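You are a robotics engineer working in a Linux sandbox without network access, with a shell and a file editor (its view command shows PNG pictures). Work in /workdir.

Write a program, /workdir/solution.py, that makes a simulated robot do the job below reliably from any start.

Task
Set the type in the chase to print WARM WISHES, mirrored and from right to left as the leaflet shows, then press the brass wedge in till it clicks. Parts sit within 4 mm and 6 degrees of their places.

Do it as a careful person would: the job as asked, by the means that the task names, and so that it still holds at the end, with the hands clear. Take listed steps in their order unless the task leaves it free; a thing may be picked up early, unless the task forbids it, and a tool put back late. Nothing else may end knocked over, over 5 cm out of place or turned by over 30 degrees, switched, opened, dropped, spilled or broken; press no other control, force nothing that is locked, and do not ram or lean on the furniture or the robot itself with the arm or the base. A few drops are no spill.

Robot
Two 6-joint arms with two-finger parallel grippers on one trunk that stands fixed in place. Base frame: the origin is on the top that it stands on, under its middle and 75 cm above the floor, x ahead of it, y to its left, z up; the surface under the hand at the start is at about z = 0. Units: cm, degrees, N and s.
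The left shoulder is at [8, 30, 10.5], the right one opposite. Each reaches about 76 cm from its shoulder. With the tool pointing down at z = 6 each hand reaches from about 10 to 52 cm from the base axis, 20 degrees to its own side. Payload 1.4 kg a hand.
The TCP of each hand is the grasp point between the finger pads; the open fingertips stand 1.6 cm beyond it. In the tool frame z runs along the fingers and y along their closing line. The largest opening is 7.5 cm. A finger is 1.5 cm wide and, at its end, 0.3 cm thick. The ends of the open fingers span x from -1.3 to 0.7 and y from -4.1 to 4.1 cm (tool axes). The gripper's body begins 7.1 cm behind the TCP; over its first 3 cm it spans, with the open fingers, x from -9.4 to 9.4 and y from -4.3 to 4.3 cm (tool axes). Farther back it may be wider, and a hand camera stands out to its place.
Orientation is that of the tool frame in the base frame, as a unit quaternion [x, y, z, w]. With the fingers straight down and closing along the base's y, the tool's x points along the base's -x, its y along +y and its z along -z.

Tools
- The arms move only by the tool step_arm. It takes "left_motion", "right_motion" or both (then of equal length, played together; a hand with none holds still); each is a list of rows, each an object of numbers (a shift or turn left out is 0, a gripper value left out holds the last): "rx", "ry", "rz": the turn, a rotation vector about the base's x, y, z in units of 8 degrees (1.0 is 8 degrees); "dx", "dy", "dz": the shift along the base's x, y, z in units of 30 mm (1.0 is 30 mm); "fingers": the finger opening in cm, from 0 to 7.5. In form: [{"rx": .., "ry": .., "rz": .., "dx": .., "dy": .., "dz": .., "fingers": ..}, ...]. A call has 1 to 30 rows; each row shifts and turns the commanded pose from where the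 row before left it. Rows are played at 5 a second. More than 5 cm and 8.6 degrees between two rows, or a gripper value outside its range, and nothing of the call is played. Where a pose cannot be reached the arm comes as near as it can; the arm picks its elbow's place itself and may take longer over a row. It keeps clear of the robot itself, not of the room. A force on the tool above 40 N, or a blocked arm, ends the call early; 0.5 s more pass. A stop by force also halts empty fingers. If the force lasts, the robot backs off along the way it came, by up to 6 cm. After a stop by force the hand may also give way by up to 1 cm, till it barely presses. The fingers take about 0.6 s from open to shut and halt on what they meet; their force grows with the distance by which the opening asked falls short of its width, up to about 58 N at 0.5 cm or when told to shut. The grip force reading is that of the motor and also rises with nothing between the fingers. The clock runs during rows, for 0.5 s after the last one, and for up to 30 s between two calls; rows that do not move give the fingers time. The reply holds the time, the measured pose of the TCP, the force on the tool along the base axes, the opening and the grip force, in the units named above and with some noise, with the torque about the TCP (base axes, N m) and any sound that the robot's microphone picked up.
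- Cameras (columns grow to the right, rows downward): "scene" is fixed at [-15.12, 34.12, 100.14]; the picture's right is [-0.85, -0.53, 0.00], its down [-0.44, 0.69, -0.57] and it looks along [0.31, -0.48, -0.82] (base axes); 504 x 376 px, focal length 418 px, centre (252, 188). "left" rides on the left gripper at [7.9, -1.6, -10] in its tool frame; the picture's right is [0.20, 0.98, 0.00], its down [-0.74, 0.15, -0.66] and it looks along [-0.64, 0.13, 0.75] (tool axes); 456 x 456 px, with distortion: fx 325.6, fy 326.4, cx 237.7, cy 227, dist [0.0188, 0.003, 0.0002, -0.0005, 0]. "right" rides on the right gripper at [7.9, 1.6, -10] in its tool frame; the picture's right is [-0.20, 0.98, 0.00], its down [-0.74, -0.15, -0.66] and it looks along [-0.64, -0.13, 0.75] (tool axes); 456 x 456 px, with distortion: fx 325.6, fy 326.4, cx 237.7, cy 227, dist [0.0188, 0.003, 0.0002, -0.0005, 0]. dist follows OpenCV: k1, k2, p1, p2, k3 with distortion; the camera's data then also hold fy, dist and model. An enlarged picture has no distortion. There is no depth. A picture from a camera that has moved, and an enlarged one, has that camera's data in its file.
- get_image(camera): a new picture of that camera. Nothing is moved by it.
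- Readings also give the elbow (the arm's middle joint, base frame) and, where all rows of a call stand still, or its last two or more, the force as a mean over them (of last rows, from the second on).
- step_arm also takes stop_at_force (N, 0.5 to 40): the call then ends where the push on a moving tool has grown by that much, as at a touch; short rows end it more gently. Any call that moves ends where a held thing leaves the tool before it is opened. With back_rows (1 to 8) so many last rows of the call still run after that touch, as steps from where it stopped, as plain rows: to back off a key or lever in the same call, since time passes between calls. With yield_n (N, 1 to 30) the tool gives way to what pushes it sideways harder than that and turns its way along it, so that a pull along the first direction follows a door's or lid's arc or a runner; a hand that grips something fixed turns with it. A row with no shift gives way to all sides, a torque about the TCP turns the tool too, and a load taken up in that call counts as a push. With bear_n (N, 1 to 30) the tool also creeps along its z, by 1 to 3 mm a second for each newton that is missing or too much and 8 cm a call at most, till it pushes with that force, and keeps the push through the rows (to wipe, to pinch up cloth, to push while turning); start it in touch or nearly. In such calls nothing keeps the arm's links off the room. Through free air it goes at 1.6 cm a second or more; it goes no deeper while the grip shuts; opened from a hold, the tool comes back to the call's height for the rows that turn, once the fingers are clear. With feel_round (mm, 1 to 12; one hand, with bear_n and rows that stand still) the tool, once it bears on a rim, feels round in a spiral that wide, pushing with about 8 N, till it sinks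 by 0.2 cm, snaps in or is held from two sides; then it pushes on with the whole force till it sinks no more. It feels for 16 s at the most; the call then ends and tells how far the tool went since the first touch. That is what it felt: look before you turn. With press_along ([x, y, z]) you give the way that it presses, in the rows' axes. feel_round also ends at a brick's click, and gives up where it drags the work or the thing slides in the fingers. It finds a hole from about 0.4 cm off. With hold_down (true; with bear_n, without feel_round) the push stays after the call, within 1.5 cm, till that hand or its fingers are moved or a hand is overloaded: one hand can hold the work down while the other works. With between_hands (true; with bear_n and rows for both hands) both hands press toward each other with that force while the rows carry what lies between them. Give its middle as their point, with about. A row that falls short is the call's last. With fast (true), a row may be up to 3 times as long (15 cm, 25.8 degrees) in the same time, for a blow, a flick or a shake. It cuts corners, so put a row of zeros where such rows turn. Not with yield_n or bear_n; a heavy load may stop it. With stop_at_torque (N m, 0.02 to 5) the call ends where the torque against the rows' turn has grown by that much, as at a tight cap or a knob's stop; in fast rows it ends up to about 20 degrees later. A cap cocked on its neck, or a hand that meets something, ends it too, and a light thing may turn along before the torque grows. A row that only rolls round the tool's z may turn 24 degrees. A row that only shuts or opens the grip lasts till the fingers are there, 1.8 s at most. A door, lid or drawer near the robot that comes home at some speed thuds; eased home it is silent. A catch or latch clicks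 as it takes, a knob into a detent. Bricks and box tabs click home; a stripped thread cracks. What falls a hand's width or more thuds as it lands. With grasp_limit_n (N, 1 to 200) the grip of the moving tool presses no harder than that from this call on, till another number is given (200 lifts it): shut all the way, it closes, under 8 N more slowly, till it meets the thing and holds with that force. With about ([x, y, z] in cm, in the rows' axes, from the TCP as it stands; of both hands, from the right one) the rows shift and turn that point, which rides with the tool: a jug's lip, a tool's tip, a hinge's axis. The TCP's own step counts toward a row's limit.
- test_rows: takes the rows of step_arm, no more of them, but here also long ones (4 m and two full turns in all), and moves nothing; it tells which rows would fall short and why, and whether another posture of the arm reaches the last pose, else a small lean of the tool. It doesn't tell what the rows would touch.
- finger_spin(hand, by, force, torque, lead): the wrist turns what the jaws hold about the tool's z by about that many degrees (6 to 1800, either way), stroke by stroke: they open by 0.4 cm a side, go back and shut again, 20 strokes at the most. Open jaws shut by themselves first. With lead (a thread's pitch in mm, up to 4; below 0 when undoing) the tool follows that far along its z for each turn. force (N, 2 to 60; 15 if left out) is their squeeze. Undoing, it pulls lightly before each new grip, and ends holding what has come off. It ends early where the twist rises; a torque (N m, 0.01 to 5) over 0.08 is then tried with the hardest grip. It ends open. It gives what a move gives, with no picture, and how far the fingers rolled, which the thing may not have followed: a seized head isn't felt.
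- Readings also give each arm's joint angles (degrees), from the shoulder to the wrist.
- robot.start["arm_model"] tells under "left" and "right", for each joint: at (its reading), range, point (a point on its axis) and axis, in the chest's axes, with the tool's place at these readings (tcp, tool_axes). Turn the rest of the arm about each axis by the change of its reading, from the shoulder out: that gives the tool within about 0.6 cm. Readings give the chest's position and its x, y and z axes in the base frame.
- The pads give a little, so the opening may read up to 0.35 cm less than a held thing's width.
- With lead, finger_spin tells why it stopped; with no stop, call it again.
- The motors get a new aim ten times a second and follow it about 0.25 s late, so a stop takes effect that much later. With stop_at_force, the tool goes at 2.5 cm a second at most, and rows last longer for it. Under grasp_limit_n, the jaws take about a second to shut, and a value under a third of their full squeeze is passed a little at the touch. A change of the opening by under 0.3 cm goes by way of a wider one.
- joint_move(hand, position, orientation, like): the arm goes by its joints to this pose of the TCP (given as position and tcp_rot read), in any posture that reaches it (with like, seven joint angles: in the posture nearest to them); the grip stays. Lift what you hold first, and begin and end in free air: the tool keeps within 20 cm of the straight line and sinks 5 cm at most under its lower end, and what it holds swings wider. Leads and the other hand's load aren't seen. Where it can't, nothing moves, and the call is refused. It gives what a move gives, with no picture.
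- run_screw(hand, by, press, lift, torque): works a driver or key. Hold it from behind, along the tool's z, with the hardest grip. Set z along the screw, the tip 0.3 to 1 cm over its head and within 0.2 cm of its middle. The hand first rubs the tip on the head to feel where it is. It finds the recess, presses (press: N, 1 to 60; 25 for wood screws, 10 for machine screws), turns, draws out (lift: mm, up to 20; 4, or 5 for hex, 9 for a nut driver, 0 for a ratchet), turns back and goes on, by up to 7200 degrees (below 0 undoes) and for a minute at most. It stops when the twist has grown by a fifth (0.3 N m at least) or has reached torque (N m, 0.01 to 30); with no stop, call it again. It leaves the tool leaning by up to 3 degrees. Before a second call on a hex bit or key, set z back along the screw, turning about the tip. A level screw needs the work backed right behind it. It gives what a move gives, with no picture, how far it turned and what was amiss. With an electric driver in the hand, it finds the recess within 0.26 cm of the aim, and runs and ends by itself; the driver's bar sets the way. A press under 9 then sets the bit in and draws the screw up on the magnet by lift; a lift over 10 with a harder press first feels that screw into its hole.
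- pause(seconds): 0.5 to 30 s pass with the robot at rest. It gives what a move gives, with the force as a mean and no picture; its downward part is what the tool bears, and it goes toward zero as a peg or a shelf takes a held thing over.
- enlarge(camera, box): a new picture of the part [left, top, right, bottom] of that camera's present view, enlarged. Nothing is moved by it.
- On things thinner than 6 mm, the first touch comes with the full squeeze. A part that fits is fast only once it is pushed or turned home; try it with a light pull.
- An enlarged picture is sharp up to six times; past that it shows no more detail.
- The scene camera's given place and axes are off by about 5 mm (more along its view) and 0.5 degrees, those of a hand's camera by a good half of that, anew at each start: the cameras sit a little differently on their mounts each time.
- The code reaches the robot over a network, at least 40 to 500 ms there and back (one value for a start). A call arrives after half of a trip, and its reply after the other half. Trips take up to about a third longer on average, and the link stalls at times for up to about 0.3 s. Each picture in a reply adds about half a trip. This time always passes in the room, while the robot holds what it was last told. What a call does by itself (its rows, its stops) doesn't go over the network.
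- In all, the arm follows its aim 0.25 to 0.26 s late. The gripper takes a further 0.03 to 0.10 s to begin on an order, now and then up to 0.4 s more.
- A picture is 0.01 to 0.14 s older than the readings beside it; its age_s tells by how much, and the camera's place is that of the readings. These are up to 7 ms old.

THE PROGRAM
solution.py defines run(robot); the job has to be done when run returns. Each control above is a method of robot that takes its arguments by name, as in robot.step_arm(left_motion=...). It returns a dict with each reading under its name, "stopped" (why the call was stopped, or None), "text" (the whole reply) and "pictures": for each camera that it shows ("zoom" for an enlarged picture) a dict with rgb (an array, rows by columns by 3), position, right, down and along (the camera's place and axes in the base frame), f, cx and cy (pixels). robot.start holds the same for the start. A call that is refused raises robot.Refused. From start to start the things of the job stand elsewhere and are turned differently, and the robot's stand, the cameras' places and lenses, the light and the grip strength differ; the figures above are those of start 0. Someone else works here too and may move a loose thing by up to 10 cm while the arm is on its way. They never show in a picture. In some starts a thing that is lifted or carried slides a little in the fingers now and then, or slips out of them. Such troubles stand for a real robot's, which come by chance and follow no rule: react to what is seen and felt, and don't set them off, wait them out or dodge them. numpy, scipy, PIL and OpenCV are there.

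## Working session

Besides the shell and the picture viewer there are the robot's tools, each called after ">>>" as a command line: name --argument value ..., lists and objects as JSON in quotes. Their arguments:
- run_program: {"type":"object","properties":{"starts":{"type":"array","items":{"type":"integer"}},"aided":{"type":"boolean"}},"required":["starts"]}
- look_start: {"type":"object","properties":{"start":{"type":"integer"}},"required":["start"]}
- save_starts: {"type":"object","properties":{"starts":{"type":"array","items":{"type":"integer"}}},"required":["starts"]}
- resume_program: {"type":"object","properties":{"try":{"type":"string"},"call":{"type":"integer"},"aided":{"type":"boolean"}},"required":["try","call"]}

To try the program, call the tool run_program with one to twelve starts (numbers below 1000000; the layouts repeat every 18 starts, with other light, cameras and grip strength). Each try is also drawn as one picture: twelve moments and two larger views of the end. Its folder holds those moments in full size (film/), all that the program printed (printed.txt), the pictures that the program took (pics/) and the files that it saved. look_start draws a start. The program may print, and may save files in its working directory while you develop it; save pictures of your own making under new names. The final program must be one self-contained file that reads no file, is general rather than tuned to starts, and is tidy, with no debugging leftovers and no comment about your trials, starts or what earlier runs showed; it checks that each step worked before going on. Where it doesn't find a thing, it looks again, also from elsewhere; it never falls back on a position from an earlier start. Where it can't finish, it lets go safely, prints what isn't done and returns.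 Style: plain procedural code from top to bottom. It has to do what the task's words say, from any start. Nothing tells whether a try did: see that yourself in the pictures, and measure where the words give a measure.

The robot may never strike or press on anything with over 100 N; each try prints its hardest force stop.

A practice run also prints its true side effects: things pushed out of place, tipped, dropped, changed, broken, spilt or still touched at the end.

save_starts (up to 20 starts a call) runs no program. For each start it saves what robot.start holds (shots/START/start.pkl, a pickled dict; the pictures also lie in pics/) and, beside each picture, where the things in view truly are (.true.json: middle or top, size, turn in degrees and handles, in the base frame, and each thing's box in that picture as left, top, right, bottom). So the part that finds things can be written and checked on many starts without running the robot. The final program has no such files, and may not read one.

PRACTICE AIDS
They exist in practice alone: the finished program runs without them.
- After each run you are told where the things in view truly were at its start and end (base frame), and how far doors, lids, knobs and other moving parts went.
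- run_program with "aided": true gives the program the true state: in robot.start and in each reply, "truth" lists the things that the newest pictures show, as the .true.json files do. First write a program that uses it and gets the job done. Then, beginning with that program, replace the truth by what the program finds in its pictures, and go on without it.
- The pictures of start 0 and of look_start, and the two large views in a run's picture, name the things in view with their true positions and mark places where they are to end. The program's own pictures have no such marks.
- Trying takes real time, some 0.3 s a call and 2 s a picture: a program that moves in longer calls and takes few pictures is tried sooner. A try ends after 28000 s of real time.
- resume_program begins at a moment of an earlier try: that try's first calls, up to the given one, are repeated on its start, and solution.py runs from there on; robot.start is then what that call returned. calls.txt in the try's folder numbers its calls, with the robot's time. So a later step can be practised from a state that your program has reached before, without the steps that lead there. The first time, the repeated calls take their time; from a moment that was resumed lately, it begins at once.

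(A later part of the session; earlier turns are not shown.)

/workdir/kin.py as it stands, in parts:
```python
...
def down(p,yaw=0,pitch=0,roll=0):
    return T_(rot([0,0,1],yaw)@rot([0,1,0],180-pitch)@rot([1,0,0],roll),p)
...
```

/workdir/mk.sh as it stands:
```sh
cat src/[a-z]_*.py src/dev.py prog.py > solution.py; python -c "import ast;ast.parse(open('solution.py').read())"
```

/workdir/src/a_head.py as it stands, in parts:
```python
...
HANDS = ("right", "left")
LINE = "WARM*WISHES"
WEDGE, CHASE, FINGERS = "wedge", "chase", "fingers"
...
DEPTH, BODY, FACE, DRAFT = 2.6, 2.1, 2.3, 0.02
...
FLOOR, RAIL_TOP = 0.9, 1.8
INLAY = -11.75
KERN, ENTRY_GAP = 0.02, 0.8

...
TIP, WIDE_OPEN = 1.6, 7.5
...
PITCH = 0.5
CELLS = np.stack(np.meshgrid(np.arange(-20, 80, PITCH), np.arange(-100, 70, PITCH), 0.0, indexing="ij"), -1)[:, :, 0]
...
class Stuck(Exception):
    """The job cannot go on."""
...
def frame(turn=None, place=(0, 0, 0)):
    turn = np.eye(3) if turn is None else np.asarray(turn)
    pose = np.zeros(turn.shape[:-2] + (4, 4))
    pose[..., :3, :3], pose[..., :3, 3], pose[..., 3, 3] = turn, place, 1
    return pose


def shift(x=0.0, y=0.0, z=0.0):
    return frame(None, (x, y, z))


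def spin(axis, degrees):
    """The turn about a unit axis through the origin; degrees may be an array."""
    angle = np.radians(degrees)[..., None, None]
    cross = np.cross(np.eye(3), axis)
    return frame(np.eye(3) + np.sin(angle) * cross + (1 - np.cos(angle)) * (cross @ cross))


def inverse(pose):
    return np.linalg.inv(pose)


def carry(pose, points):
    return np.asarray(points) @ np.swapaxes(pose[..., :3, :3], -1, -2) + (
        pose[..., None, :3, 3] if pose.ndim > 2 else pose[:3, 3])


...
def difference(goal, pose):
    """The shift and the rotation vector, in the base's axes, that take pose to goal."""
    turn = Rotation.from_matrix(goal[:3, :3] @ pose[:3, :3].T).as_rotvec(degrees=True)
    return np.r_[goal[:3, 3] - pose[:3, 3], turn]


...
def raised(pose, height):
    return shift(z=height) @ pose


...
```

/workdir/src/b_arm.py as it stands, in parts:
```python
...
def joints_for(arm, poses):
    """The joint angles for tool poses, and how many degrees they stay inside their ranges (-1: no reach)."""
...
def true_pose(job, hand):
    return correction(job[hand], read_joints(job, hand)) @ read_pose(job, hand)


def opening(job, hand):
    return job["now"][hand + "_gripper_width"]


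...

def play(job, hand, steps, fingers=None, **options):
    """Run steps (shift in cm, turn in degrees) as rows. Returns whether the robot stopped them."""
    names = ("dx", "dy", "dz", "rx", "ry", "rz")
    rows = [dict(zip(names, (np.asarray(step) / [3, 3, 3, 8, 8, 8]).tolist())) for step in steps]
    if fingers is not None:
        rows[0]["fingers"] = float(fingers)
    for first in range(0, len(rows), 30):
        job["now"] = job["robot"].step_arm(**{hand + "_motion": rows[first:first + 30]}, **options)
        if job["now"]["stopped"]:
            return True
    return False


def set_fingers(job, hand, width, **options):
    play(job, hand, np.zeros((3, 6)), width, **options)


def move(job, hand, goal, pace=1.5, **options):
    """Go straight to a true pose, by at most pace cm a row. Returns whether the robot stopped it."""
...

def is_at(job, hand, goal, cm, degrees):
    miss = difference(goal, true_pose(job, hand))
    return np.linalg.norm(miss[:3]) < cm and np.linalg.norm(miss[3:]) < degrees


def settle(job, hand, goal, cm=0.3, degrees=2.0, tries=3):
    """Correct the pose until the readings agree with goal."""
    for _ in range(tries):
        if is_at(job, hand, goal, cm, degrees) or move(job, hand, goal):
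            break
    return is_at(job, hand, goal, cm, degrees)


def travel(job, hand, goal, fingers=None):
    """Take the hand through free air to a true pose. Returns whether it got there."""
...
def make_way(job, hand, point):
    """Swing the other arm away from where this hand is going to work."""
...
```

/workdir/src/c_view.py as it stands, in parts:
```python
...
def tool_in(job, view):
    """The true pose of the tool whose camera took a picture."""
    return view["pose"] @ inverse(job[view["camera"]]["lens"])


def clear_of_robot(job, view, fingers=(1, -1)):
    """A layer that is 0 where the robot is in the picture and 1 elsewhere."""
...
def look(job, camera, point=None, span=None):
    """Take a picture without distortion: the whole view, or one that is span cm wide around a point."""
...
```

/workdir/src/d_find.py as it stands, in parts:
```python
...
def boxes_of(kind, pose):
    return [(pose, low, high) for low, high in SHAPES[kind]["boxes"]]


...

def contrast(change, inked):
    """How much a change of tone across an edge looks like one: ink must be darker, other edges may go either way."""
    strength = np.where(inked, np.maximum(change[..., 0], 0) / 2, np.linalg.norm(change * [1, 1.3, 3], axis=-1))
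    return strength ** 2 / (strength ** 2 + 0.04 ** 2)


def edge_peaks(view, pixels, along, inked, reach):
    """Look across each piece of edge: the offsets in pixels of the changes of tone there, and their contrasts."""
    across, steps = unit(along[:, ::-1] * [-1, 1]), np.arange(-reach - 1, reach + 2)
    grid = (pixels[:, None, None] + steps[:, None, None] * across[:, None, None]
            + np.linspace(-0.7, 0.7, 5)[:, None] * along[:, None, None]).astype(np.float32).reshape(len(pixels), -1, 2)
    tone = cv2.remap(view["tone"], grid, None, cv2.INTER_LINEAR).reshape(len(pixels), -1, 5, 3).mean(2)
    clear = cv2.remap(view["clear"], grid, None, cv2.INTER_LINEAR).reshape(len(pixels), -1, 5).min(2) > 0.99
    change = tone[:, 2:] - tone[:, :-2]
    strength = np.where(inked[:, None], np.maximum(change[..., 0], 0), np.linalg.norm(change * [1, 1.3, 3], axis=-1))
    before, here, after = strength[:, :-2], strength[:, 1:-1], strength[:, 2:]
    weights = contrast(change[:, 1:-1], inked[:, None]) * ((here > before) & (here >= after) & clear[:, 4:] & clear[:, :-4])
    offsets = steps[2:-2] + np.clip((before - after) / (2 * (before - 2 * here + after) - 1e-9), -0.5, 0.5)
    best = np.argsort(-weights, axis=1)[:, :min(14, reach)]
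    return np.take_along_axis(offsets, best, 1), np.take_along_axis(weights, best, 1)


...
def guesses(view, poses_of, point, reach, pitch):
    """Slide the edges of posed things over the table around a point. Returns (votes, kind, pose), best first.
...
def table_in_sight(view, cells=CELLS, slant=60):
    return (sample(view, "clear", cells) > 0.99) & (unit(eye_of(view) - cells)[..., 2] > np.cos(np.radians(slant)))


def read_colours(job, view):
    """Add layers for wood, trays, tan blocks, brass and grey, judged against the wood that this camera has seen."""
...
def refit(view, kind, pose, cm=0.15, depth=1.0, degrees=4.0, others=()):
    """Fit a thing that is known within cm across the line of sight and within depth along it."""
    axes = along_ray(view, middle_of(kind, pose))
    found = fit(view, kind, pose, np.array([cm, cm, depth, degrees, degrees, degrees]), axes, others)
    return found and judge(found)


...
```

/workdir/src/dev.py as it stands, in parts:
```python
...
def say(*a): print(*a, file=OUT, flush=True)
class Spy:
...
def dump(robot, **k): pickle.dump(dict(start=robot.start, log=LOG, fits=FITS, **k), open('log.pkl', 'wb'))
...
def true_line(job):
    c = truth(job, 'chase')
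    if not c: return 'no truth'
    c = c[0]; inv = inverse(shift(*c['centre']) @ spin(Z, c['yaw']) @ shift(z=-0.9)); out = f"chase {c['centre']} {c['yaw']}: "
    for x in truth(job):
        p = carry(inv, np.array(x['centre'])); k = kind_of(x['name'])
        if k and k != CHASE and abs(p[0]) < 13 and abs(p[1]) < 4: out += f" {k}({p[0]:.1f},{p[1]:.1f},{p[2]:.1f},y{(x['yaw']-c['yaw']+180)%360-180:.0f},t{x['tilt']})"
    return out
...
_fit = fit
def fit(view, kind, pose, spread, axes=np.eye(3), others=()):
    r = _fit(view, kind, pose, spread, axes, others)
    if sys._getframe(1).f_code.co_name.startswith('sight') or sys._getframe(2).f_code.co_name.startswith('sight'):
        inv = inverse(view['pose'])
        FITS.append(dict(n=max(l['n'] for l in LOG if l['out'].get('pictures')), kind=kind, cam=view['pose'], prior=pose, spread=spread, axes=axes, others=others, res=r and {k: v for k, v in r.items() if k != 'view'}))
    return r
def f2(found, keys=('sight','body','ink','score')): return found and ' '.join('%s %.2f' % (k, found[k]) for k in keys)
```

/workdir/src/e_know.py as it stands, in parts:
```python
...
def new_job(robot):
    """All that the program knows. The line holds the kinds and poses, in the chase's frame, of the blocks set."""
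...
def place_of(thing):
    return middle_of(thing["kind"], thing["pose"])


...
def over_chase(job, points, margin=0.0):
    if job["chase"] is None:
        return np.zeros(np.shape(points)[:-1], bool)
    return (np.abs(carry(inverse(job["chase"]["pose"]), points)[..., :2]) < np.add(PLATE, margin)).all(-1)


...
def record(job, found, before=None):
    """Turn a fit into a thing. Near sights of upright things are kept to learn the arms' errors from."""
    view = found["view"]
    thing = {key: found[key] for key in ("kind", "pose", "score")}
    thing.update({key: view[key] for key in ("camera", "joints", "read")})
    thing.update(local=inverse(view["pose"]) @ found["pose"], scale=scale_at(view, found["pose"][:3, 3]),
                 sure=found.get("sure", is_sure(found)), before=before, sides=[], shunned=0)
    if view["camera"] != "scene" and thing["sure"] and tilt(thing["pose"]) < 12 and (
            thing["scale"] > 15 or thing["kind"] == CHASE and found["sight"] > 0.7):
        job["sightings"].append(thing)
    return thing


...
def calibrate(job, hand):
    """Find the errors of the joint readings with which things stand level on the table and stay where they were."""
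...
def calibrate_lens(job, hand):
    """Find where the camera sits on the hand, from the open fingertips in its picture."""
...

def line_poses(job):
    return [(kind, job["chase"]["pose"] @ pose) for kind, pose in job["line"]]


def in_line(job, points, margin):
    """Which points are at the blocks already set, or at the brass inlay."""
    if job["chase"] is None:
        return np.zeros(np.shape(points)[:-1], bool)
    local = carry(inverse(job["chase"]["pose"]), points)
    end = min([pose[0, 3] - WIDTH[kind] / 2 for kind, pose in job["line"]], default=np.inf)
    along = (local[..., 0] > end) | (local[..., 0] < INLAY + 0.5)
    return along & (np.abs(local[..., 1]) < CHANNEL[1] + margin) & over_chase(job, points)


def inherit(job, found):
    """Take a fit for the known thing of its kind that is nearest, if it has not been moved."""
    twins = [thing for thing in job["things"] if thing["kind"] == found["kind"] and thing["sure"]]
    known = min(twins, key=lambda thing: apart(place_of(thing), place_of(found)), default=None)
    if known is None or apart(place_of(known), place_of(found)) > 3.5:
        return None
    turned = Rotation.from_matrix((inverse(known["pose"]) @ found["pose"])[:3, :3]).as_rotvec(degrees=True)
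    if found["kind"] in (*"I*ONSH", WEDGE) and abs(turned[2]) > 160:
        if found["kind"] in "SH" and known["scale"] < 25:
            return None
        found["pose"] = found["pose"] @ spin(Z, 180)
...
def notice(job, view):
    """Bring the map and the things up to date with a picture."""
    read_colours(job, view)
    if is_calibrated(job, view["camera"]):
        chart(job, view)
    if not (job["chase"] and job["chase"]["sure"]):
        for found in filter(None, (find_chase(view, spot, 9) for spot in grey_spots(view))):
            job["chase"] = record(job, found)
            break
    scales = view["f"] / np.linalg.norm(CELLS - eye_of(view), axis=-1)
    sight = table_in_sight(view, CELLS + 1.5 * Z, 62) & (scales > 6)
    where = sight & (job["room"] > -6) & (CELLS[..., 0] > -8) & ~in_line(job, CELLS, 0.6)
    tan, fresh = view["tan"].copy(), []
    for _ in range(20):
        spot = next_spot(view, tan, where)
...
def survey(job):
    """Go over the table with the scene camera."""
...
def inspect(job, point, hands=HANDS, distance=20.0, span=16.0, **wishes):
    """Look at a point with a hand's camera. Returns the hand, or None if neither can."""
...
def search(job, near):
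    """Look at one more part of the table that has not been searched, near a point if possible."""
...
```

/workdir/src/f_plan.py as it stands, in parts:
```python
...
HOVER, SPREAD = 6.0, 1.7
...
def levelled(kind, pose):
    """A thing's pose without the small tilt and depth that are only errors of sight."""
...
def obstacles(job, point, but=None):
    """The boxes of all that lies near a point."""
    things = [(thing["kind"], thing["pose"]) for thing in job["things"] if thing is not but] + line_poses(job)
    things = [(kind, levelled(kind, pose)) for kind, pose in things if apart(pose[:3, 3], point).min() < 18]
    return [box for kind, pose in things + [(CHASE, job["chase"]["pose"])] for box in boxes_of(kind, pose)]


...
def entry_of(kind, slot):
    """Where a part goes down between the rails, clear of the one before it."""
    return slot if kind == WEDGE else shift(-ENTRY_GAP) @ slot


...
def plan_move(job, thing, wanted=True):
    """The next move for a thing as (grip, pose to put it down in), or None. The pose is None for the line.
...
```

>>> resume_program --try "010_start15" --call 69 --aided true

```text
start 15: the program ran to its end; ended at 109 s after 26 calls; force stops 0; side effects: type is still touched; picture: runs/011_start15/film.png
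truly, at the start (base frame, cm): type chase middle [27.9, -12.3, 0.9], turned -88.0 degrees; letter w block middle [36.2, -5.4, 1.2], turned -27.0 degrees; letter a block middle [18.2, -3.6, 1.2], turned -123.0 degrees; letter r block middle [43.2, 13.1, 1.2], turned -31.0 degrees; letter m block middle [40.3, -22.9, 1.4], turned 2.0 degrees; snowflake block middle [31.5, 15.8, 1.6], turned -134.0 degrees; letter w block middle [36.8, -35.7, 1.6], turned 155.0 degrees; letter i block middle [38.2, 23.5, 1.2], turned 105.0 degrees; letter s block middle [11.7, -41.3, 1.2], turned 103.0 degrees; letter h block middle [39.2, -30.0, 1.6], turned 156.0 degrees; letter e block middle [41.4, -5.8, 1.2], turned -34.0 degrees; letter s block middle [18.2, -41.4, 1.2], turned -145.0 degrees; brass wedge middle [45.3, -9.1, 0.7], turned -130.0 degrees; round album tag middle [44.5, 34.0, 1.8], turned -86.0 degrees; paper leaf spray middle [31.0, 32.5, 1.1], turned -90.0 degrees; leaf rest middle [31.0, 32.5, 0.4], turned -90.0 degrees
truly, at the end (base frame, cm): type chase middle [27.9, -12.3, 0.9], turned -88.0 degrees; letter w block middle [29.1, -24.0, 3.0], turned -93.0 degrees; letter a block middle [28.8, -20.4, 3.0], turned -88.0 degrees; letter r block middle [43.2, 13.1, 1.2], turned -31.0 degrees; letter m block middle [40.3, -22.9, 1.4], turned 2.0 degrees; snowflake block middle [31.5, 15.8, 1.6], turned -134.0 degrees; letter i block middle [38.2, 23.5, 1.2], turned 105.0 degrees; letter s block middle [11.7, -41.3, 1.2], turned 103.0 degrees; letter e block middle [41.4, -5.8, 1.2], turned -34.0 degrees; brass wedge middle [45.3, -9.1, 0.7], turned -130.0 degrees; round album tag middle [44.5, 34.0, 1.8], turned -86.0 degrees; printed proof card middle [41.3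, -17.1, 0.1], turned -113.0 degrees; paper leaf spray middle [31.0, 32.5, 1.1], turned -90.0 degrees; leaf rest middle [31.0, 32.5, 0.4], turned -90.0 degrees; snowflake stud middle [32.8, 39.5, 0.4], turned -90.0 degrees; red type tray middle [32.4, -36.6, 0.4], turned -86.0 degrees
```

```bash
cd /workdir && cut -c1-420 runs/011*/out.txt
```

```text
start [0. 0. 0. 0. 0. 0.] [-1. -1. -2.] 87.0 None
tilted [ 0.19 -0.07  0.17 -0.21 -7.55 -0.32] [2. 1. 0.] 88.3 None
     chase [27.9, -12.3, 0.9] -88.0:  W(11.7,0.8,3.0,y-5,t0) A(7.7,0.2,3.1,y0,t9)
bear [ 0.2  -0.06 -0.12 -0.12 -7.79 -0.49] [0. 0. 5.] 89.9 None
clock: 89.9
left_position: [39.74, 29.6, 10.95]
left_tcp_rot: [0.001, 1.0, -0.004, -0.011]
left_ft_force: [-0.1, 0.4, 0.1]
left_mean force: [0.07, 0.09, 0.21]
left_torque: [0.01, 0.02, -0.01]
left_gripper_width: 7.5
left_grasp_force: 0.0
left_joint angles: [0.5, 25.7, 0.0, 76.7, 78.9, 89.6, 0.4]
left_elbow: [19.37, 29.98, 34.42]
right_position: [28.16, -19.05, 4.3]
right_tcp_rot: [0.735, -0.673, 0
     chase [27.9, -12.3, 0.9] -88.0:  W(11.7,0.8,3.0,y-5,t0) A(7.7,0.3,2.9,y0,t9)
sweep [ 0.16 -0.01 -0.12 -0.03 -8.03 -0.34] [ 0. -0.  3.] 91.4 None
sweep [ 0.09  0.07 -0.13 -0.08 -8.6  -0.37] [ 1. -0.  5.] 92.6 None
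sweep [ 0.07  0.06 -0.15 -0.15 -8.85 -0.29] [-1.  0.  5.] 93.9 None
sweep [ 0.02  0.04 -0.17 -0.13 -9.34 -0.32] [2. 0. 5.] 95.1 None
     chase [27.9, -12.3, 0.9] -88.0:  W(11.7,0.8,3.0,y-5,t0) A(7.7,0.2,2.8,y0,t11)
unroll [ 0.4  -0.1  -0.19 -0.45 -2.52 -0.44] [-3. -1.  8.] 97.0 None
     chase [27.9, -12.3, 0.9] -88.0:  W(11.7,0.8,3.0,y-5,t0) A(7.7,0.4,2.9,y0,t5)
up [ 0.39 -0.1  -0.18 -0.45 -2.52 -0.44] [-2.  0.  6.] 98.0 None
up [ 0.38 -0.11 -0.15 -0.54 -2.44 -0.43] [-2.  0.  3.] 98.8 None
up [ 0.38 -0.12 -0.15 -0.54 -2.44 -0.43] [-1.  2.  4.] 99.7 None
up [ 0.37 -0.13 -0.14 -0.54 -2.44 -0.43] [-2. -1.  2.] 100.5 None
slide [ 0.4  -0.17 -0.13 -0.47 -2.04 -0.17] [-4. -1.  2.] 101.3 None
slide [ 0.43 -0.2  -0.11  0.   -1.86 -0.08] [-0.  2.  4.] 102.2 None
slide [ 0.46 -0.29 -0.08  0.4  -1.6  -0.07] [0. 3. 4.] 103.0 None
slide [ 0.45 -0.44 -0.08  0.73 -1.75  0.01] [1. 3. 4.] 103.9 None
push side [ 0.49 -0.49 -0.09  0.81 -1.5  -0.06] [-2.  1.  4.] 104.9 None
push side [ 0.58 -0.52 -0.06  0.69 -0.78 -0.11] [-3.  1.  5.] 105.9 None
push side [ 0.63 -0.58 -0.08  0.75 -0.36 -0.26] [-5.  1.  4.] 107.0 None
push side [ 0.72 -0.63 -0.04  0.65  0.04 -0.24] [-2.  1.  4.] 108.0 None
push side [ 0.82 -0.71 -0.07  0.47  0.53 -0.38] [-4.  2.  4.] 109.1 None
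     chase [27.9, -12.3, 0.9] -88.0:  W(11.7,0.8,3.0,y-5,t0) A(8.1,0.6,3.0,y0,t4)
```

```bash
cd /workdir
python - <<'EOF'
s=open('/workdir/src/d_find.py').read()
s=s.replace('''def contrast(change, inked):''','''def contrast(change, inked, faint=0.04):''').replace("(strength ** 2 + 0.04 ** 2)","(strength ** 2 + faint ** 2)")
s=s.replace("def edge_peaks(view, pixels, along, inked, reach):","def edge_peaks(view, pixels, along, inked, reach, faint):")
s=s.replace("weights = contrast(change[:, 1:-1], inked[:, None]) *","weights = contrast(change[:, 1:-1], inked[:, None], faint) *")
s=s.replace("edge_peaks(view, pixels, along, inked, reach)\n","edge_peaks(view, pixels, along, inked, reach, faint)\n")
s=s.replace("def fit(view, kind, pose, spread, axes=np.eye(3), others=()):","def fit(view, kind, pose, spread, axes=np.eye(3), others=(), faint=0.04):")
open('/workdir/src/d_find.py','w').write(s)
s=open('/workdir/src/dev.py').read()
s=s.replace("others=()):\n    r = _fit(view, kind, pose, spread, axes, others)","others=(), faint=0.04):\n    r = _fit(view, kind, pose, spread, axes, others, faint)")
open('/workdir/src/dev.py','w').write(s)

s=open('/workdir/src/e_know.py').read()
s=s.replace('''def line_poses(job):
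    return [(kind, job["chase"]["pose"] @ pose) for kind, pose in job["line"]]
''','''def line_poses(job):
    return [(kind, job["chase"]["pose"] @ pose) for kind, pose in job["line"]]


def sight_chase(job, view, reach, load=()):
    """Find the chase again, within reach of where it was. Returns whether it is there."""
    old = job["chase"]
    starts, spread = [old["pose"]], np.repeat([reach, 2 * reach], 3)
    if reach > 0.5:
        turns = old["pose"] @ spin(Z, np.arange(-3 * reach, 3.1 * reach, 1.5))
        best = guesses(view, {CHASE: turns}, carry(old["pose"], 1.3 * Z), reach, 0.25)[:3]
        starts, spread = [pose for _, _, pose in best], np.array([0.5, 0.4, 0.5, 1.5, 1.5, 1.2])
    fits = []
    for pose in starts:
        parts = [(kind, pose @ slot) for kind, slot in job["line"]] + list(load)
        others = [(part, low - 0.15, high + 0.25) for kind, part in parts for _, low, high in boxes_of(kind, part)]
        fits.append(fit(view, CHASE, pose, spread, pose[:3, :3], others, 0.07))
    found = max(filter(None, fits), key=lambda item: item["score"], default=None)
    say("   chase", reach, f2(found), found and difference(inverse(old["pose"]) @ found["pose"], np.eye(4)))
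    if found is None or found["body"] < 0.52 or found["sight"] < 0.12:
        return False
    job["chase"] = record(job, {**found, "sure": True}, old)
    return True
''')
s=s.replace('''    if not (job["chase"] and job["chase"]["sure"]):
        for found''','''    if job["chase"] and job["chase"]["sure"]:
        if (table_in_sight(view, slant=50) & over_chase(job, CELLS)).sum() * PITCH ** 2 > 110 and view["camera"] != "scene":
            sight_chase(job, view, 3)
    else:
        for found''')
s=s.replace('''thing["scale"] > 15 or thing["kind"] == CHASE and found["sight"] > 0.7):''','''found["sight"] > 0.45 if thing["kind"] == CHASE else thing["scale"] > 15):''')
open('/workdir/src/e_know.py','w').write(s)
EOF
cat > src/g_work.py <<'EOF'
# ---------------------------------------------------------------- handling the parts

def forget(job, thing):
    job["things"] = [other for other in job["things"] if other is not thing]


def rise(job, hand, height=HOVER):
    move(job, hand, raised(true_pose(job, hand), height), pace=1.0)


def is_holding(job, hand):
    held = job[hand]["held"]
    return held is not None and -0.4 < opening(job, hand) - held["width"] < 0.15


def load_of(job, hand):
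    return true_pose(job, hand) @ job[hand]["held"]["in_hand"]


def hover(job, hand, tool, fingers=None):
    """Bring the hand above a pose. A pose that it cannot get to is shunned from then on."""
    make_way(job, hand, tool[:3, 3])
    if travel(job, hand, raised(tool, HOVER), fingers) and can_reach(job, hand, tool):
        return True
    say("   hover failed", difference(raised(tool, HOVER), true_pose(job, hand)))
    job["shunned"].append((hand, tool))
    return False


def sight_thing(job, hand, thing, cm):
    """Find a thing again in the hand's picture, within cm of where it was. Returns it anew, or None."""
    place = place_of(thing)
    view = look(job, hand, place, 10 + 4 * cm)
    read_colours(job, view)
    found = refit(view, thing["kind"], thing["pose"], cm, 1.5 * cm, 4, obstacles(job, place, thing))
    say("   sight", thing["kind"], f2(found, ("sight", "body", "ink", "like", "score", "tan", "brass")), found and difference(found["pose"], thing["pose"]))
    if found is None or found["body"] < 0.55 or found["tan"] < 0.35:
        return None
    forget(job, thing)
    job["things"].append({**record(job, found, thing), **{key: thing[key] for key in ("sure", "sides")}})
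    calibrate(job, hand)
    return job["things"][-1]


def pick(job, thing, grip):
    """Take a thing off the table. Returns whether the hand holds it."""
    hand, to_tool = grip["hand"], inverse(grip["in_hand"])
    if not hover(job, hand, levelled(thing["kind"], thing["pose"]) @ to_tool, grip["width"] + SPREAD):
        return False
    for cm, height in ((0.6, 3.0), (0.25, 0.0)):
        thing = sight_thing(job, hand, thing, cm)
        if thing is None:
            rise(job, hand, max(0.0, 9 - true_pose(job, hand)[2, 3]))
            return False
        tool = thing["pose"] @ to_tool
        move(job, hand, raised(tool, height + 0.3), pace=0.8)
        settle(job, hand, raised(tool, height), 0.4 if height else 0.15, 1.5)
    say("   at", difference(tool, true_pose(job, hand)))
    if is_at(job, hand, tool, 0.5, 4):
        set_fingers(job, hand, 0)
        job[hand]["held"] = dict(grip)
    say("   closed", opening(job, hand), job["now"][hand + "_grasp_force"])
    if not is_holding(job, hand):
        job["shunned"].append((hand, tool))
        release(job, hand, grip["width"] + SPREAD)
        return False
    forget(job, thing)
    rise(job, hand)
    return True


def release(job, hand, width):
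    set_fingers(job, hand, width)
    job[hand]["held"] = None
    rise(job, hand)
    set_fingers(job, hand, WIDE_OPEN)


def sight_load(job, hand, view):
    """Find how the load sits between the fingers. Returns whether it is there."""
    held, tool = job[hand]["held"], tool_in(job, view)
    view = {**view, "clear": clear_of_robot(job, view, [np.sign(job[hand]["lens"][1, 3])])}
    fits = [fit(view, held["kind"], tool @ held["in_hand"], np.array([cm, 0.08, cm, 1.2, degrees, 1.2]), tool[:3, :3])
            for cm, degrees in ((0.15, 3), (0.6, 15))]
    found = max(filter(None, fits), key=lambda item: item["score"], default=None)
    say("   load", f2(found), found and difference(inverse(tool) @ found["pose"], held["in_hand"]), opening(job, hand))
    if found is None or found["body"] < 0.5:
        return False
    held["in_hand"] = inverse(tool) @ found["pose"]
    return True


def sight_work(job, hand, span, reach):
    """Look at the load and at the chase around it. Returns whether both are there."""
    view = look(job, hand, load_of(job, hand)[:3, 3], span)
    return (is_holding(job, hand) and sight_load(job, hand, view)
            and sight_chase(job, view, reach, [(job[hand]["held"]["kind"], load_of(job, hand))]))


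def load_in_chase(job, hand):
    return inverse(job["chase"]["pose"]) @ load_of(job, hand)


def tool_for(job, hand, pose):
    """The tool's pose that puts the load into a pose in the chase's frame."""
    return job["chase"]["pose"] @ pose @ inverse(job[hand]["held"]["in_hand"])


def steer(job, hand, goal, within, tries=4):
    """Bring the load within these distances, along the chase's axes, of a pose. Returns whether it is there.

    Along an axis with no limit the load is left to the rails.
    """
    for turn in range(tries + 1):
        miss = difference(goal, load_in_chase(job, hand))
        say("      steer", -miss, np.round(job["now"][hand + "_ft_force"]))
        if (np.abs(miss[:3]) < within).all() and np.abs(miss[3:]).max() < 1.5:
            return True
        aim_at = shift(*-miss[:3] * np.isinf(within)) @ goal
        if turn == tries or move(job, hand, tool_for(job, hand, aim_at), pace=0.6):
            return False


def lead(job, hand, poses):
    """Command the load along poses in the chase's frame, wherever it is now: the soft arm gives way to the rails."""
    tools = [tool_for(job, hand, pose) for pose in poses]
    play(job, hand, [difference(b, a) / 3 for a, b in zip(tools, tools[1:]) for _ in range(3)])


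def tilt_in(job, hand, entry, side):
    """Dip one lower edge of the load between the rails, lay its side against a rail and level it as it goes down."""
    def tipped(across, edge_height, roll=ROLL):
        return shift(0, -side * across, edge_height + DEPTH / 2 * np.sin(np.radians(roll))) @ (
            shift(*entry[:3, 3]) @ spin(X, -side * roll) @ frame(entry[:3, :3]))

    rail = RAIL_TOP - FLOOR
    steer(job, hand, tipped(0.45, rail + 1.0), (0.4, 0.4, 0.4), 2)
    if not (sight_work(job, hand, 18, 0.25) and steer(job, hand, tipped(0.45, rail + 0.3), (0.2, 0.15, 0.2))):
        return False
    steer(job, hand, tipped(0.45, rail - 0.28), (0.3, 0.25, 0.1), 3)
    lead(job, hand, [tipped(0.45, rail - 0.28), tipped(-0.8, rail - 0.28)])
    say("      swept", difference(load_in_chase(job, hand), entry), np.round(job["now"][hand + "_ft_force"]))
    lead(job, hand, [tipped(-0.8, rail - 0.28), tipped(-0.8, 0.2, ROLL / 2), tipped(0, 0.25, 0)])
    say("      led", difference(load_in_chase(job, hand), entry), np.round(job["now"][hand + "_ft_force"]))
    steer(job, hand, raised(entry, 0.3), (0.5, np.inf, 0.15), 2)
    return sight_work(job, hand, 18, 0.2) and load_in_chase(job, hand)[2, 3] < FLOOR + 0.6


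def set_in_line(job, hand):
    """Put the load between the rails and slide it up to the line. Returns whether it was let go there."""
    held = job[hand]["held"]
    kind, slot = held["kind"], held["slot"]
    entry = entry_of(kind, slot)
    if not (hover(job, hand, tool_for(job, hand, entry)) and sight_work(job, hand, 40, 3)):
        return False
    calibrate(job, hand)
    rolls = [tool_for(job, hand, shift(*entry[:3, 3]) @ spin(X, -side * ROLL) @ frame(entry[:3, :3])) for side in (1, -1)]
    spare = joints_for(job[hand], rolls)[1]
    side = (1, -1)[np.argmax(np.minimum(spare, 12) + (np.arange(2) == len(job["line"]) % 2))]
    say("   side", side, spare)
    for _ in range(3):
        if tilt_in(job, hand, entry, side):
            break
        say("   MISSED")
        if not is_holding(job, hand):
            return False
        rise(job, hand, 2.5)
    else:
        rise(job, hand, 3.5)
        return False
    for _ in range(3):
        if abs(load_in_chase(job, hand)[0, 3] - slot[0, 3] + 0.03) < 0.1:
            break
        steer(job, hand, shift(-0.03, 0, 0.25) @ slot, (0.07, np.inf, 0.2))
        sight_work(job, hand, 22, 0.2)
    say("      final", difference(load_in_chase(job, hand), slot), np.round(job["now"][hand + "_ft_force"]))
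    lead(job, hand, [load_in_chase(job, hand), shift(*load_in_chase(job, hand)[:2, 3], FLOOR) @ frame(load_in_chase(job, hand)[:3, :3])])
    release(job, hand, DEPTH + 1.0)
    return True


def put_down(job, hand, pose):
    held = job[hand]["held"]
    if not hover(job, hand, pose @ inverse(held["in_hand"])):
        return False
    sight_load(job, hand, look(job, hand, load_of(job, hand)[:3, 3], 12))
    tool = pose @ inverse(held["in_hand"])
    move(job, hand, raised(tool, 0.6), pace=0.8)
    settle(job, hand, tool, 0.1, 1.5, 2)
    say("   put", difference(tool, true_pose(job, hand)), np.round(job["now"][hand + "_ft_force"]))
    release(job, hand, held["width"] + SPREAD)
    notice(job, look(job, hand, pose[:3, 3], 14))
    return True

EOF
python - <<'EOF'
s=open('/workdir/src/b_arm.py').read()
s=s.replace('''def play(job, hand, steps, fingers=None, **options):
    """Run steps (shift in cm, turn in degrees) as rows. Returns whether the robot stopped them."""
    names = ("dx", "dy", "dz", "rx", "ry", "rz")
    rows = [dict(zip(names, (np.asarray(step) / [3, 3, 3, 8, 8, 8]).tolist())) for step in steps]
''','''def rows_of(steps):
    names = ("dx", "dy", "dz", "rx", "ry", "rz")
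    return [dict(zip(names, (np.asarray(step) / [3, 3, 3, 8, 8, 8]).tolist())) for step in steps]


def play(job, hand, steps, fingers=None, **options):
    """Run steps (shift in cm, turn in degrees) as rows. Returns whether the robot stopped them."""
    rows = rows_of(steps)
''')
s=s.replace('''def is_at(''','''def can_reach(job, hand, goal):
    """Ask the robot whether it would go straight to a pose that is near."""
    rows = rows_of([difference(goal, true_pose(job, hand))])
    return "short" not in job["robot"].test_rows(**{hand + "_motion": rows})["text"]


def is_at(''')
open('/workdir/src/b_arm.py','w').write(s)
s=open('/workdir/src/a_head.py').read()
s=s.replace("KERN, ENTRY_GAP = 0.02, 0.8","KERN, ENTRY_GAP, ROLL = 0.02, 0.8, 11.0")
open('/workdir/src/a_head.py','w').write(s)
EOF
cat > prog.py <<'EOF'
def run(robot):
    robot=Spy(robot); t0=time.time(); job=new_job(robot)
    try:
        say([calibrate_lens(job,h) for h in HANDS])
        survey(job)
        say('chase',job['chase'] and job['chase']['pose'][:3,3], ''.join(t['kind'][0] if t['sure'] else '?' for t in job['things']),time.time()-t0)
        inspect(job,job['chase']['pose'][:3,3],distance=30,span=45)
        for kind in [*LINE,WEDGE]:
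            for attempt in range(12):
                c=[t for t in job['things'] if t['kind']==kind and t['sure']]
                if not c: say('no',kind); search(job,job['chase']['pose'][:3,3]); continue
                t=max(c,key=lambda t:t['score'])
                if t['camera']=='scene':
                    inspect(job,place_of(t)); continue
                grip,put=plan_move(job,t); h=grip['hand']; say('=====',kind,robot.n,h,grip['lean'],'camera side',np.sign(grip['in_hand'][0,0]),put is None or put[:2,3],time.time()-t0)
                if not pick(job,t,grip): say('pick failed'); inspect(job,place_of(t)); continue
                if put is None:
                    if not set_in_line(job,h): raise Stuck('set')
                    job['line'].append((kind,grip['slot'])); sight_chase(job,look(job,h),1)
                    say('TRUE',true_line(job)); break
                put_down(job,h,put)
            else: raise Stuck('find')
    except Exception: say(traceback.format_exc()); print('CRASH')
    dump(robot,job={k:v for k,v in job.items() if k not in('robot',)}); print(time.time()-t0)
EOF
sh mk.sh
```

```text
(no output)
```

>>> run_program --starts '[11,15,17]' --aided true

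```text
start 11: the program ran to its end; ended at 19 s after 13 calls; force stops 0; side effects: none; picture: runs/012_start11/film.png
truly, at the start (base frame, cm): type chase middle [25.4, -23.4, 0.9], turned -90.0 degrees; letter w block middle [46.1, -3.2, 1.2], turned 163.0 degrees; letter a block middle [35.7, -13.1, 1.2], turned 41.0 degrees; letter r block middle [30.2, 0.5, 1.6], turned 152.0 degrees; letter m block middle [33.0, -21.9, 1.2], turned -132.0 degrees; letter w block middle [43.4, -29.2, 1.3], turned 168.0 degrees; letter i block middle [38.7, -26.0, 1.4], turned -46.0 degrees; letter s block middle [43.5, -50.4, 1.2], turned 110.0 degrees; letter h block middle [22.2, -52.9, 1.6], turned 61.0 degrees; letter e block middle [40.2, 10.6, 1.2], turned -148.0 degrees; letter s block middle [12.0, -44.6, 1.2], turned 147.0 degrees; brass wedge middle [42.2, -17.8, 1.6], turned 112.0 degrees; printed proof card middle [39.9, -29.2, 0.1], turned -91.0 degrees; round album tag middle [44.5, 24.0, 1.8], turned -86.0 degrees; snowflake stud middle [32.8, 29.5, 0.4], turned -90.0 degrees; teal album cover middle [44.5, 39.5, 2.3], turned -91.0 degrees
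truly, at the end (base frame, cm): type chase middle [25.4, -23.4, 0.9], turned -90.0 degrees; letter w block middle [46.1, -3.2, 1.2], turned 163.0 degrees; letter a block middle [35.7, -13.1, 1.2], turned 41.0 degrees; letter r block middle [30.2, 0.5, 1.6], turned 152.0 degrees; letter m block middle [33.0, -21.9, 1.2], turned -132.0 degrees; snowflake block middle [15.3, -33.1, 1.2], turned 65.0 degrees; letter w block middle [43.4, -26.0, 1.3], turned 179.0 degrees; letter i block middle [38.7, -26.0, 1.4], turned -46.0 degrees; letter s block middle [43.5, -50.4, 1.2], turned 110.0 degrees; letter h block middle [22.2, -52.9, 1.6], turned 61.0 degrees; letter e block middle [40.2, 10.6, 1.2], turned -148.0 degrees; letter s block middle [12.0, -44.6, 1.2], turned 147.0 degrees; brass wedge middle [42.2, -17.8, 1.6], turned 112.0 degrees; round album tag middle [44.5, 24.0, 1.8], turned -86.0 degrees; snowflake stud middle [32.8, 29.5, 0.4], turned -90.0 degrees; teal album cover middle [44.5, 39.5, 2.3], turned -91.0 degrees
CRASH
32.90733075141907

start 15: the program ran to its end; ended at 19 s after 13 calls; force stops 0; side effects: none; picture: runs/012_start15/film.png
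truly, at the start (base frame, cm): type chase middle [27.9, -12.3, 0.9], turned -88.0 degrees; letter w block middle [36.2, -5.4, 1.2], turned -27.0 degrees; letter a block middle [18.2, -3.6, 1.2], turned -123.0 degrees; letter r block middle [43.2, 13.1, 1.2], turned -31.0 degrees; letter m block middle [40.3, -22.9, 1.4], turned 2.0 degrees; snowflake block middle [31.5, 15.8, 1.6], turned -134.0 degrees; letter w block middle [36.8, -35.7, 1.6], turned 155.0 degrees; letter i block middle [38.2, 23.5, 1.2], turned 105.0 degrees; letter s block middle [11.7, -41.3, 1.2], turned 103.0 degrees; letter h block middle [39.2, -30.0, 1.6], turned 156.0 degrees; letter e block middle [41.4, -5.8, 1.2], turned -34.0 degrees; letter s block middle [18.2, -41.4, 1.2], turned -145.0 degrees; brass wedge middle [45.3, -9.1, 0.7], turned -130.0 degrees; round album tag middle [44.5, 34.0, 1.8], turned -86.0 degrees; paper leaf spray middle [31.0, 32.5, 1.1], turned -90.0 degrees; leaf rest middle [31.0, 32.5, 0.4], turned -90.0 degrees
truly, at the end (base frame, cm): type chase middle [27.9, -12.3, 0.9], turned -88.0 degrees; letter w block middle [36.2, -5.4, 1.2], turned -27.0 degrees; letter a block middle [18.2, -3.6, 1.2], turned -123.0 degrees; letter r block middle [43.2, 13.1, 1.2], turned -31.0 degrees; letter m block middle [40.3, -22.9, 1.4], turned 2.0 degrees; snowflake block middle [31.5, 15.8, 1.6], turned -134.0 degrees; letter w block middle [36.8, -35.7, 1.6], turned 155.0 degrees; letter i block middle [38.2, 23.5, 1.2], turned 105.0 degrees; letter s block middle [11.7, -41.3, 1.2], turned 103.0 degrees; letter h block middle [39.2, -30.0, 1.6], turned 156.0 degrees; letter e block middle [41.4, -5.8, 1.2], turned -34.0 degrees; brass wedge middle [45.3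, -9.1, 0.7], turned -130.0 degrees; round album tag middle [44.5, 34.0, 1.8], turned -86.0 degrees; paper leaf spray middle [31.0, 32.5, 1.1], turned -90.0 degrees; leaf rest middle [31.0, 32.5, 0.4], turned -90.0 degrees; snowflake stud middle [32.8, 39.5, 0.4], turned -90.0 degrees
CRASH
32.298161029815674

start 17: the program ran to its end; ended at 152 s after 107 calls; force stops 0; side effects: none; picture: runs/012_start17/film.png
truly, at the start (base frame, cm): type chase middle [20.5, -1.5, 0.9], turned -44.0 degrees; letter w block middle [51.6, 26.8, 1.2], turned 138.0 degrees; letter a block middle [26.3, -25.5, 1.6], turned 108.0 degrees; letter r block middle [42.1, 7.1, 1.2], turned 17.0 degrees; letter m block middle [13.4, -21.9, 1.2], turned -103.0 degrees; snowflake block middle [47.0, 18.8, 1.2], turned -58.0 degrees; letter w block middle [22.9, -18.1, 1.2], turned -103.0 degrees; letter i block middle [24.7, 38.7, 1.2], turned 90.0 degrees; letter s block middle [36.3, -34.8, 1.6], turned -94.0 degrees; letter h block middle [41.1, -16.9, 1.3], turned 125.0 degrees; letter e block middle [42.4, 13.8, 1.2], turned 71.0 degrees; letter s block middle [37.6, -12.2, 1.4], turned 102.0 degrees; brass wedge middle [36.5, 5.1, 1.6], turned 97.0 degrees; letter o block middle [35.5, 21.5, 1.6], turned -96.0 degrees; letter t block middle [30.8, -30.7, 1.6], turned -91.0 degrees; red type tray middle [30.8, -30.7, 0.4], turned -93.0 degrees
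truly, at the end (base frame, cm): type chase middle [20.5, -1.5, 0.9], turned -44.0 degrees; letter w block middle [27.5, -8.4, 2.0], turned -44.0 degrees; letter a block middle [25.9, -6.7, 2.0], turned -45.0 degrees; letter r block middle [42.1, 7.1, 1.2], turned 17.0 degrees; letter m block middle [13.4, -21.9, 1.2], turned -103.0 degrees; snowflake block middle [47.0, 18.8, 1.2], turned -58.0 degrees; letter i block middle [24.7, 38.7, 1.2], turned 90.0 degrees; letter s block middle [36.3, -34.8, 1.6], turned -94.0 degrees; letter h block middle [41.1, -16.9, 1.3], turned 125.0 degrees; letter e block middle [42.4, 13.8, 1.2], turned 71.0 degrees; letter s block middle [37.6, -12.2, 1.4], turned 102.0 degrees; brass wedge middle [36.5, 5.1, 1.6], turned 97.0 degrees; letter o block middle [35.5, 21.5, 1.6], turned -96.0 degrees; green type tray middle [29.5, 21.5, 0.4], turned -90.0 degrees; letter n block middle [23.5, 21.5, 1.6], turned -94.0 degrees; printed proof card middle [40.5, -9.3, 0.1], turned -88.0 degrees
CRASH
159.16884326934814
```

```bash
cd /workdir && for d in runs/012*; do echo $d; grep -E "=====|MISSED|TRUE|failed|#|Stuck|Error|^no" $d/out.txt | cut -c1-330 | awk '/TRUE/{l=$0;next}{print substr($0,1,140)}END{print l}'; done
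```

```text
runs/012_start11
KeyError: 'like'

runs/012_start15
KeyError: 'like'

runs/012_start17
===== W 14 left 14 camera side 1.0 [28.  4.] 36.86536502838135
===== W 34 right 0 camera side -1.0 True 64.82538676261902
===== A 71 right 0 camera side 1.0 True 116.26137804985046
KeyError: 'like'
TRUE chase [20.5, -1.5, 0.9] -44.0:  W(9.8,-0.1,2.0,y0,t0)
```

```bash
cd /workdir && sed -i 's/sure=found.get("sure", is_sure(found))/sure=found["sure"] if "sure" in found else is_sure(found)/' src/e_know.py && sh mk.sh && sed -n '/===== W 34/,$p' runs/012_start17/out.txt | head -64 | cut -c1-130 | sed 's/  */ /g'
```

```text
===== W 34 right 0 camera side -1.0 True 64.82538676261902
 sight W sight 1.00 body 0.92 ink 0.82 like 0.79 score 14.44 tan 0.64 brass 0.00 [ 0.54 0.24 0.17 0.58 -2.55 -1.49]
 sight W sight 1.00 body 0.91 ink 0.80 like 0.74 score 13.92 tan 0.64 brass 0.02 [-0.11 0.01 0.04 -0.26 -0.08 0.06]
 at [ 0.05 -0.03 -0.06 0.17 0.1 0.26]
 closed 2.48 56.1
 load sight 0.79 body 0.83 ink 0.79 score 9.45 [-0.07 -0.01 0.01 0.52 -0.66 -0.21] 2.48
 chase 3 sight 0.27 body 0.68 ink 0.00 score 12.49 [ 0.57 -0.05 -0.2 1.44 -0.7 -0.99]
 side 1 [23.18 34.42]
 steer [-0.61 0.75 4.25 8.14 0.17 1.6 ] [ 1. 2. -0.]
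 steer [-0.07 0.05 0.25 0.95 0.18 -0.17] [1. 1. 0.]
 load sight 0.79 body 0.86 ink 0.79 score 9.92 [-0.01 -0. 0.01 0.06 0.04 0. ] 2.48
 chase 0.25 sight 0.24 body 0.62 ink 0.00 score 7.58 [-0.16 -0.32 -0.08 0.51 -0.27 0.3 ]
 steer [ 0.11 0.35 0.98 0.39 0.48 -0.48] [1. 1. 0.]
 steer [ 0.04 0.07 -0.07 -0.18 0.38 -0.25] [-0. -0. 0.]
 steer [ 0.04 0.07 0.51 -0.18 0.38 -0.25] [-0. -0. 0.]
 steer [ 0.01 0.01 0.15 -0.13 0.02 -0.16] [1. 1. 3.]
 steer [-0.02 0.03 0.15 -0.14 0. -0.31] [3. 1. 3.]
 steer [ 0.04 0.07 0.17 0.37 -0.01 -0.17] [5. 4. 4.]
 swept [ -0.02 -0.12 0.93 -12.41 0.12 0.09] [-7. -5. -1.]
 led [ 0.09 0.2 0.25 0.73 -0.66 0.04] [2. 2. 4.]
 steer [ 0.09 0.2 -0.05 0.73 -0.66 0.04] [2. 2. 4.]
 load sight 0.79 body 0.86 ink 0.79 score 9.94 [-0.02 -0.01 0.01 0.22 -0.26 0. ] 2.48
 chase 0.2 sight 0.22 body 0.65 ink 0.00 score 8.23 [-0.05 0.22 0.03 -0.12 -0.19 -0.17]
 steer [-0.61 -0.01 -0.07 0.63 -0.73 0.2 ] [2. 2. 4.]
 steer [-0.43 -0.08 -0.1 0. 0.7 0.19] [-2. -1. 1.]
 steer [-0.11 -0.09 -0.1 -0.29 0.49 0.24] [-2. -1. -0.]
 steer [-0.06 -0.06 -0.11 -0.2 0.28 0.2 ] [-1. 0. 1.]
 load sight 0.79 body 0.90 ink 0.78 score 10.36 [-0. 0. 0. -0.03 -0.14 0.06] 2.48
 chase 0.2 sight 0.21 body 0.66 ink 0.00 score 8.58 [ 0.05 -0. -0.05 0.06 -0.09 -0.25]
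 steer [-0.11 -0.01 -0.08 -0.24 0.23 0.38] [-1. 0. 1.]
 steer [-0.11 -0.01 -0.06 -0.13 0.27 0.38] [1. 2. 1.]
 steer [-0.06 0. -0.06 -0.13 0.26 0.12] [0. 2. 1.]
 load sight 0.79 body 0.87 ink 0.78 score 10.02 [-0. -0. 0. 0.04 0.06 0.02] 2.48
 chase 0.2 sight 0.21 body 0.66 ink 0.00 score 8.66 [ 0.02 0.03 0.01 0.06 -0.09 -0.1 ]
 final [-0.11 -0.01 0.16 -0.22 0.41 0.2 ] [0. 2. 1.]
 chase 1 sight 0.29 body 0.75 ink 0.00 score 15.76 [ 0.25 0.18 -0.24 -1.24 -0.7 -0.03]
TRUE chase [20.5, -1.5, 0.9] -44.0: W(9.8,-0.1,2.0,y0,t0)
===== A 71 right 0 camera side 1.0 True 116.26137804985046
 sight A sight 1.00 body 0.94 ink 0.87 like 0.92 score 12.82 tan 0.56 brass 0.00 [-0.06 -0.08 0.02 -0.27 0.41 -0.28]
 sight A sight 1.00 body 0.91 ink 0.82 like 0.90 score 11.82 tan 0.51 brass 0.00 [-0.12 0.15 -0. -0.19 0.21 0.09]
 at [ 0.06 0.04 0.07 0.2 -0.04 -0.03]
 closed 2.52 55.8
 load sight 0.77 body 0.91 ink 0.70 score 7.84 [ 0.1 0.01 -0.05 -0.47 1.14 0.1 ] 2.49
 chase 3 sight 0.55 body 0.74 ink 0.00 score 28.23 [-0.89 -0.18 0.28 -1.7 1.05 0.75]
 side -1 [20.02 45. ]
 steer [ 1.09 -0.53 3.98 -9.94 -1.87 -1.29] [-1. -2. -1.]
 steer [-0.07 0.04 -0.04 -0.31 -0.05 0.04] [2. 2. 0.]
 load sight 0.77 body 0.87 ink 0.67 score 6.98 [-0.02 -0.01 0.03 0. 0.04 -0.09] 2.49
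 chase 0.25 sight 0.50 body 0.74 ink 0.00 score 27.12 [-0.05 -0.01 0.24 -0.16 -0.27 -0.25]
 steer [-0.02 0.09 0.37 -0.15 0.16 0.36] [2. 2. 0.]
 steer [ 0.05 -0.04 -0.04 -0.1 0.05 0.35] [1. 2. 0.]
 steer [ 0.05 -0.04 0.54 -0.1 0.05 0.35] [1. 2. 0.]
 steer [-0.15 0.11 0.24 0.64 0.13 -0.05] [2. 3. 2.]
 steer [-0.07 0.02 0.05 0.27 0.09 0.1 ] [-0. -2. 0.]
 swept [-0.2 -0.05 0.97 12.28 0.1 0.14] [5. 5. 0.]
 led [-0.01 -0.09 0.14 0.2 -0.37 -0.04] [-1. -3. -1.]
 steer [-0.01 -0.09 -0.16 0.2 -0.37 -0.04] [-1. -3. -1.]
 steer [-0.05 -0.09 0.05 -0.21 0.35 -0.15] [-1. -0. -0.]
 load sight 0.76 body 0.80 ink 0.78 score 7.01 [ 0.01 0.03 -0.05 -0.8 -0.51 0. ] 2.49
 chase 0.2 sight 0.39 body 0.67 ink 0.00 score 15.33 [ 0.16 -0.13 -0.14 0.04 0.1 -0.07]
 steer [-0.96 0.01 0.3 -1.05 0.77 -0.06] [-1. -0. -0.]
 steer [-0.12 0.06 -0.03 -0.32 0.12 0.03] [-3. -2. -1.]
 steer [-0.07 0.07 -0.02 -0.26 0.27 0.04] [-0. 2. 0.]
 load sight 0.77 body 0.72 ink 0.70 score 5.19 [ 0.29 0.06 -0.26 -0.31 2.5 -0.27] 2.49
```

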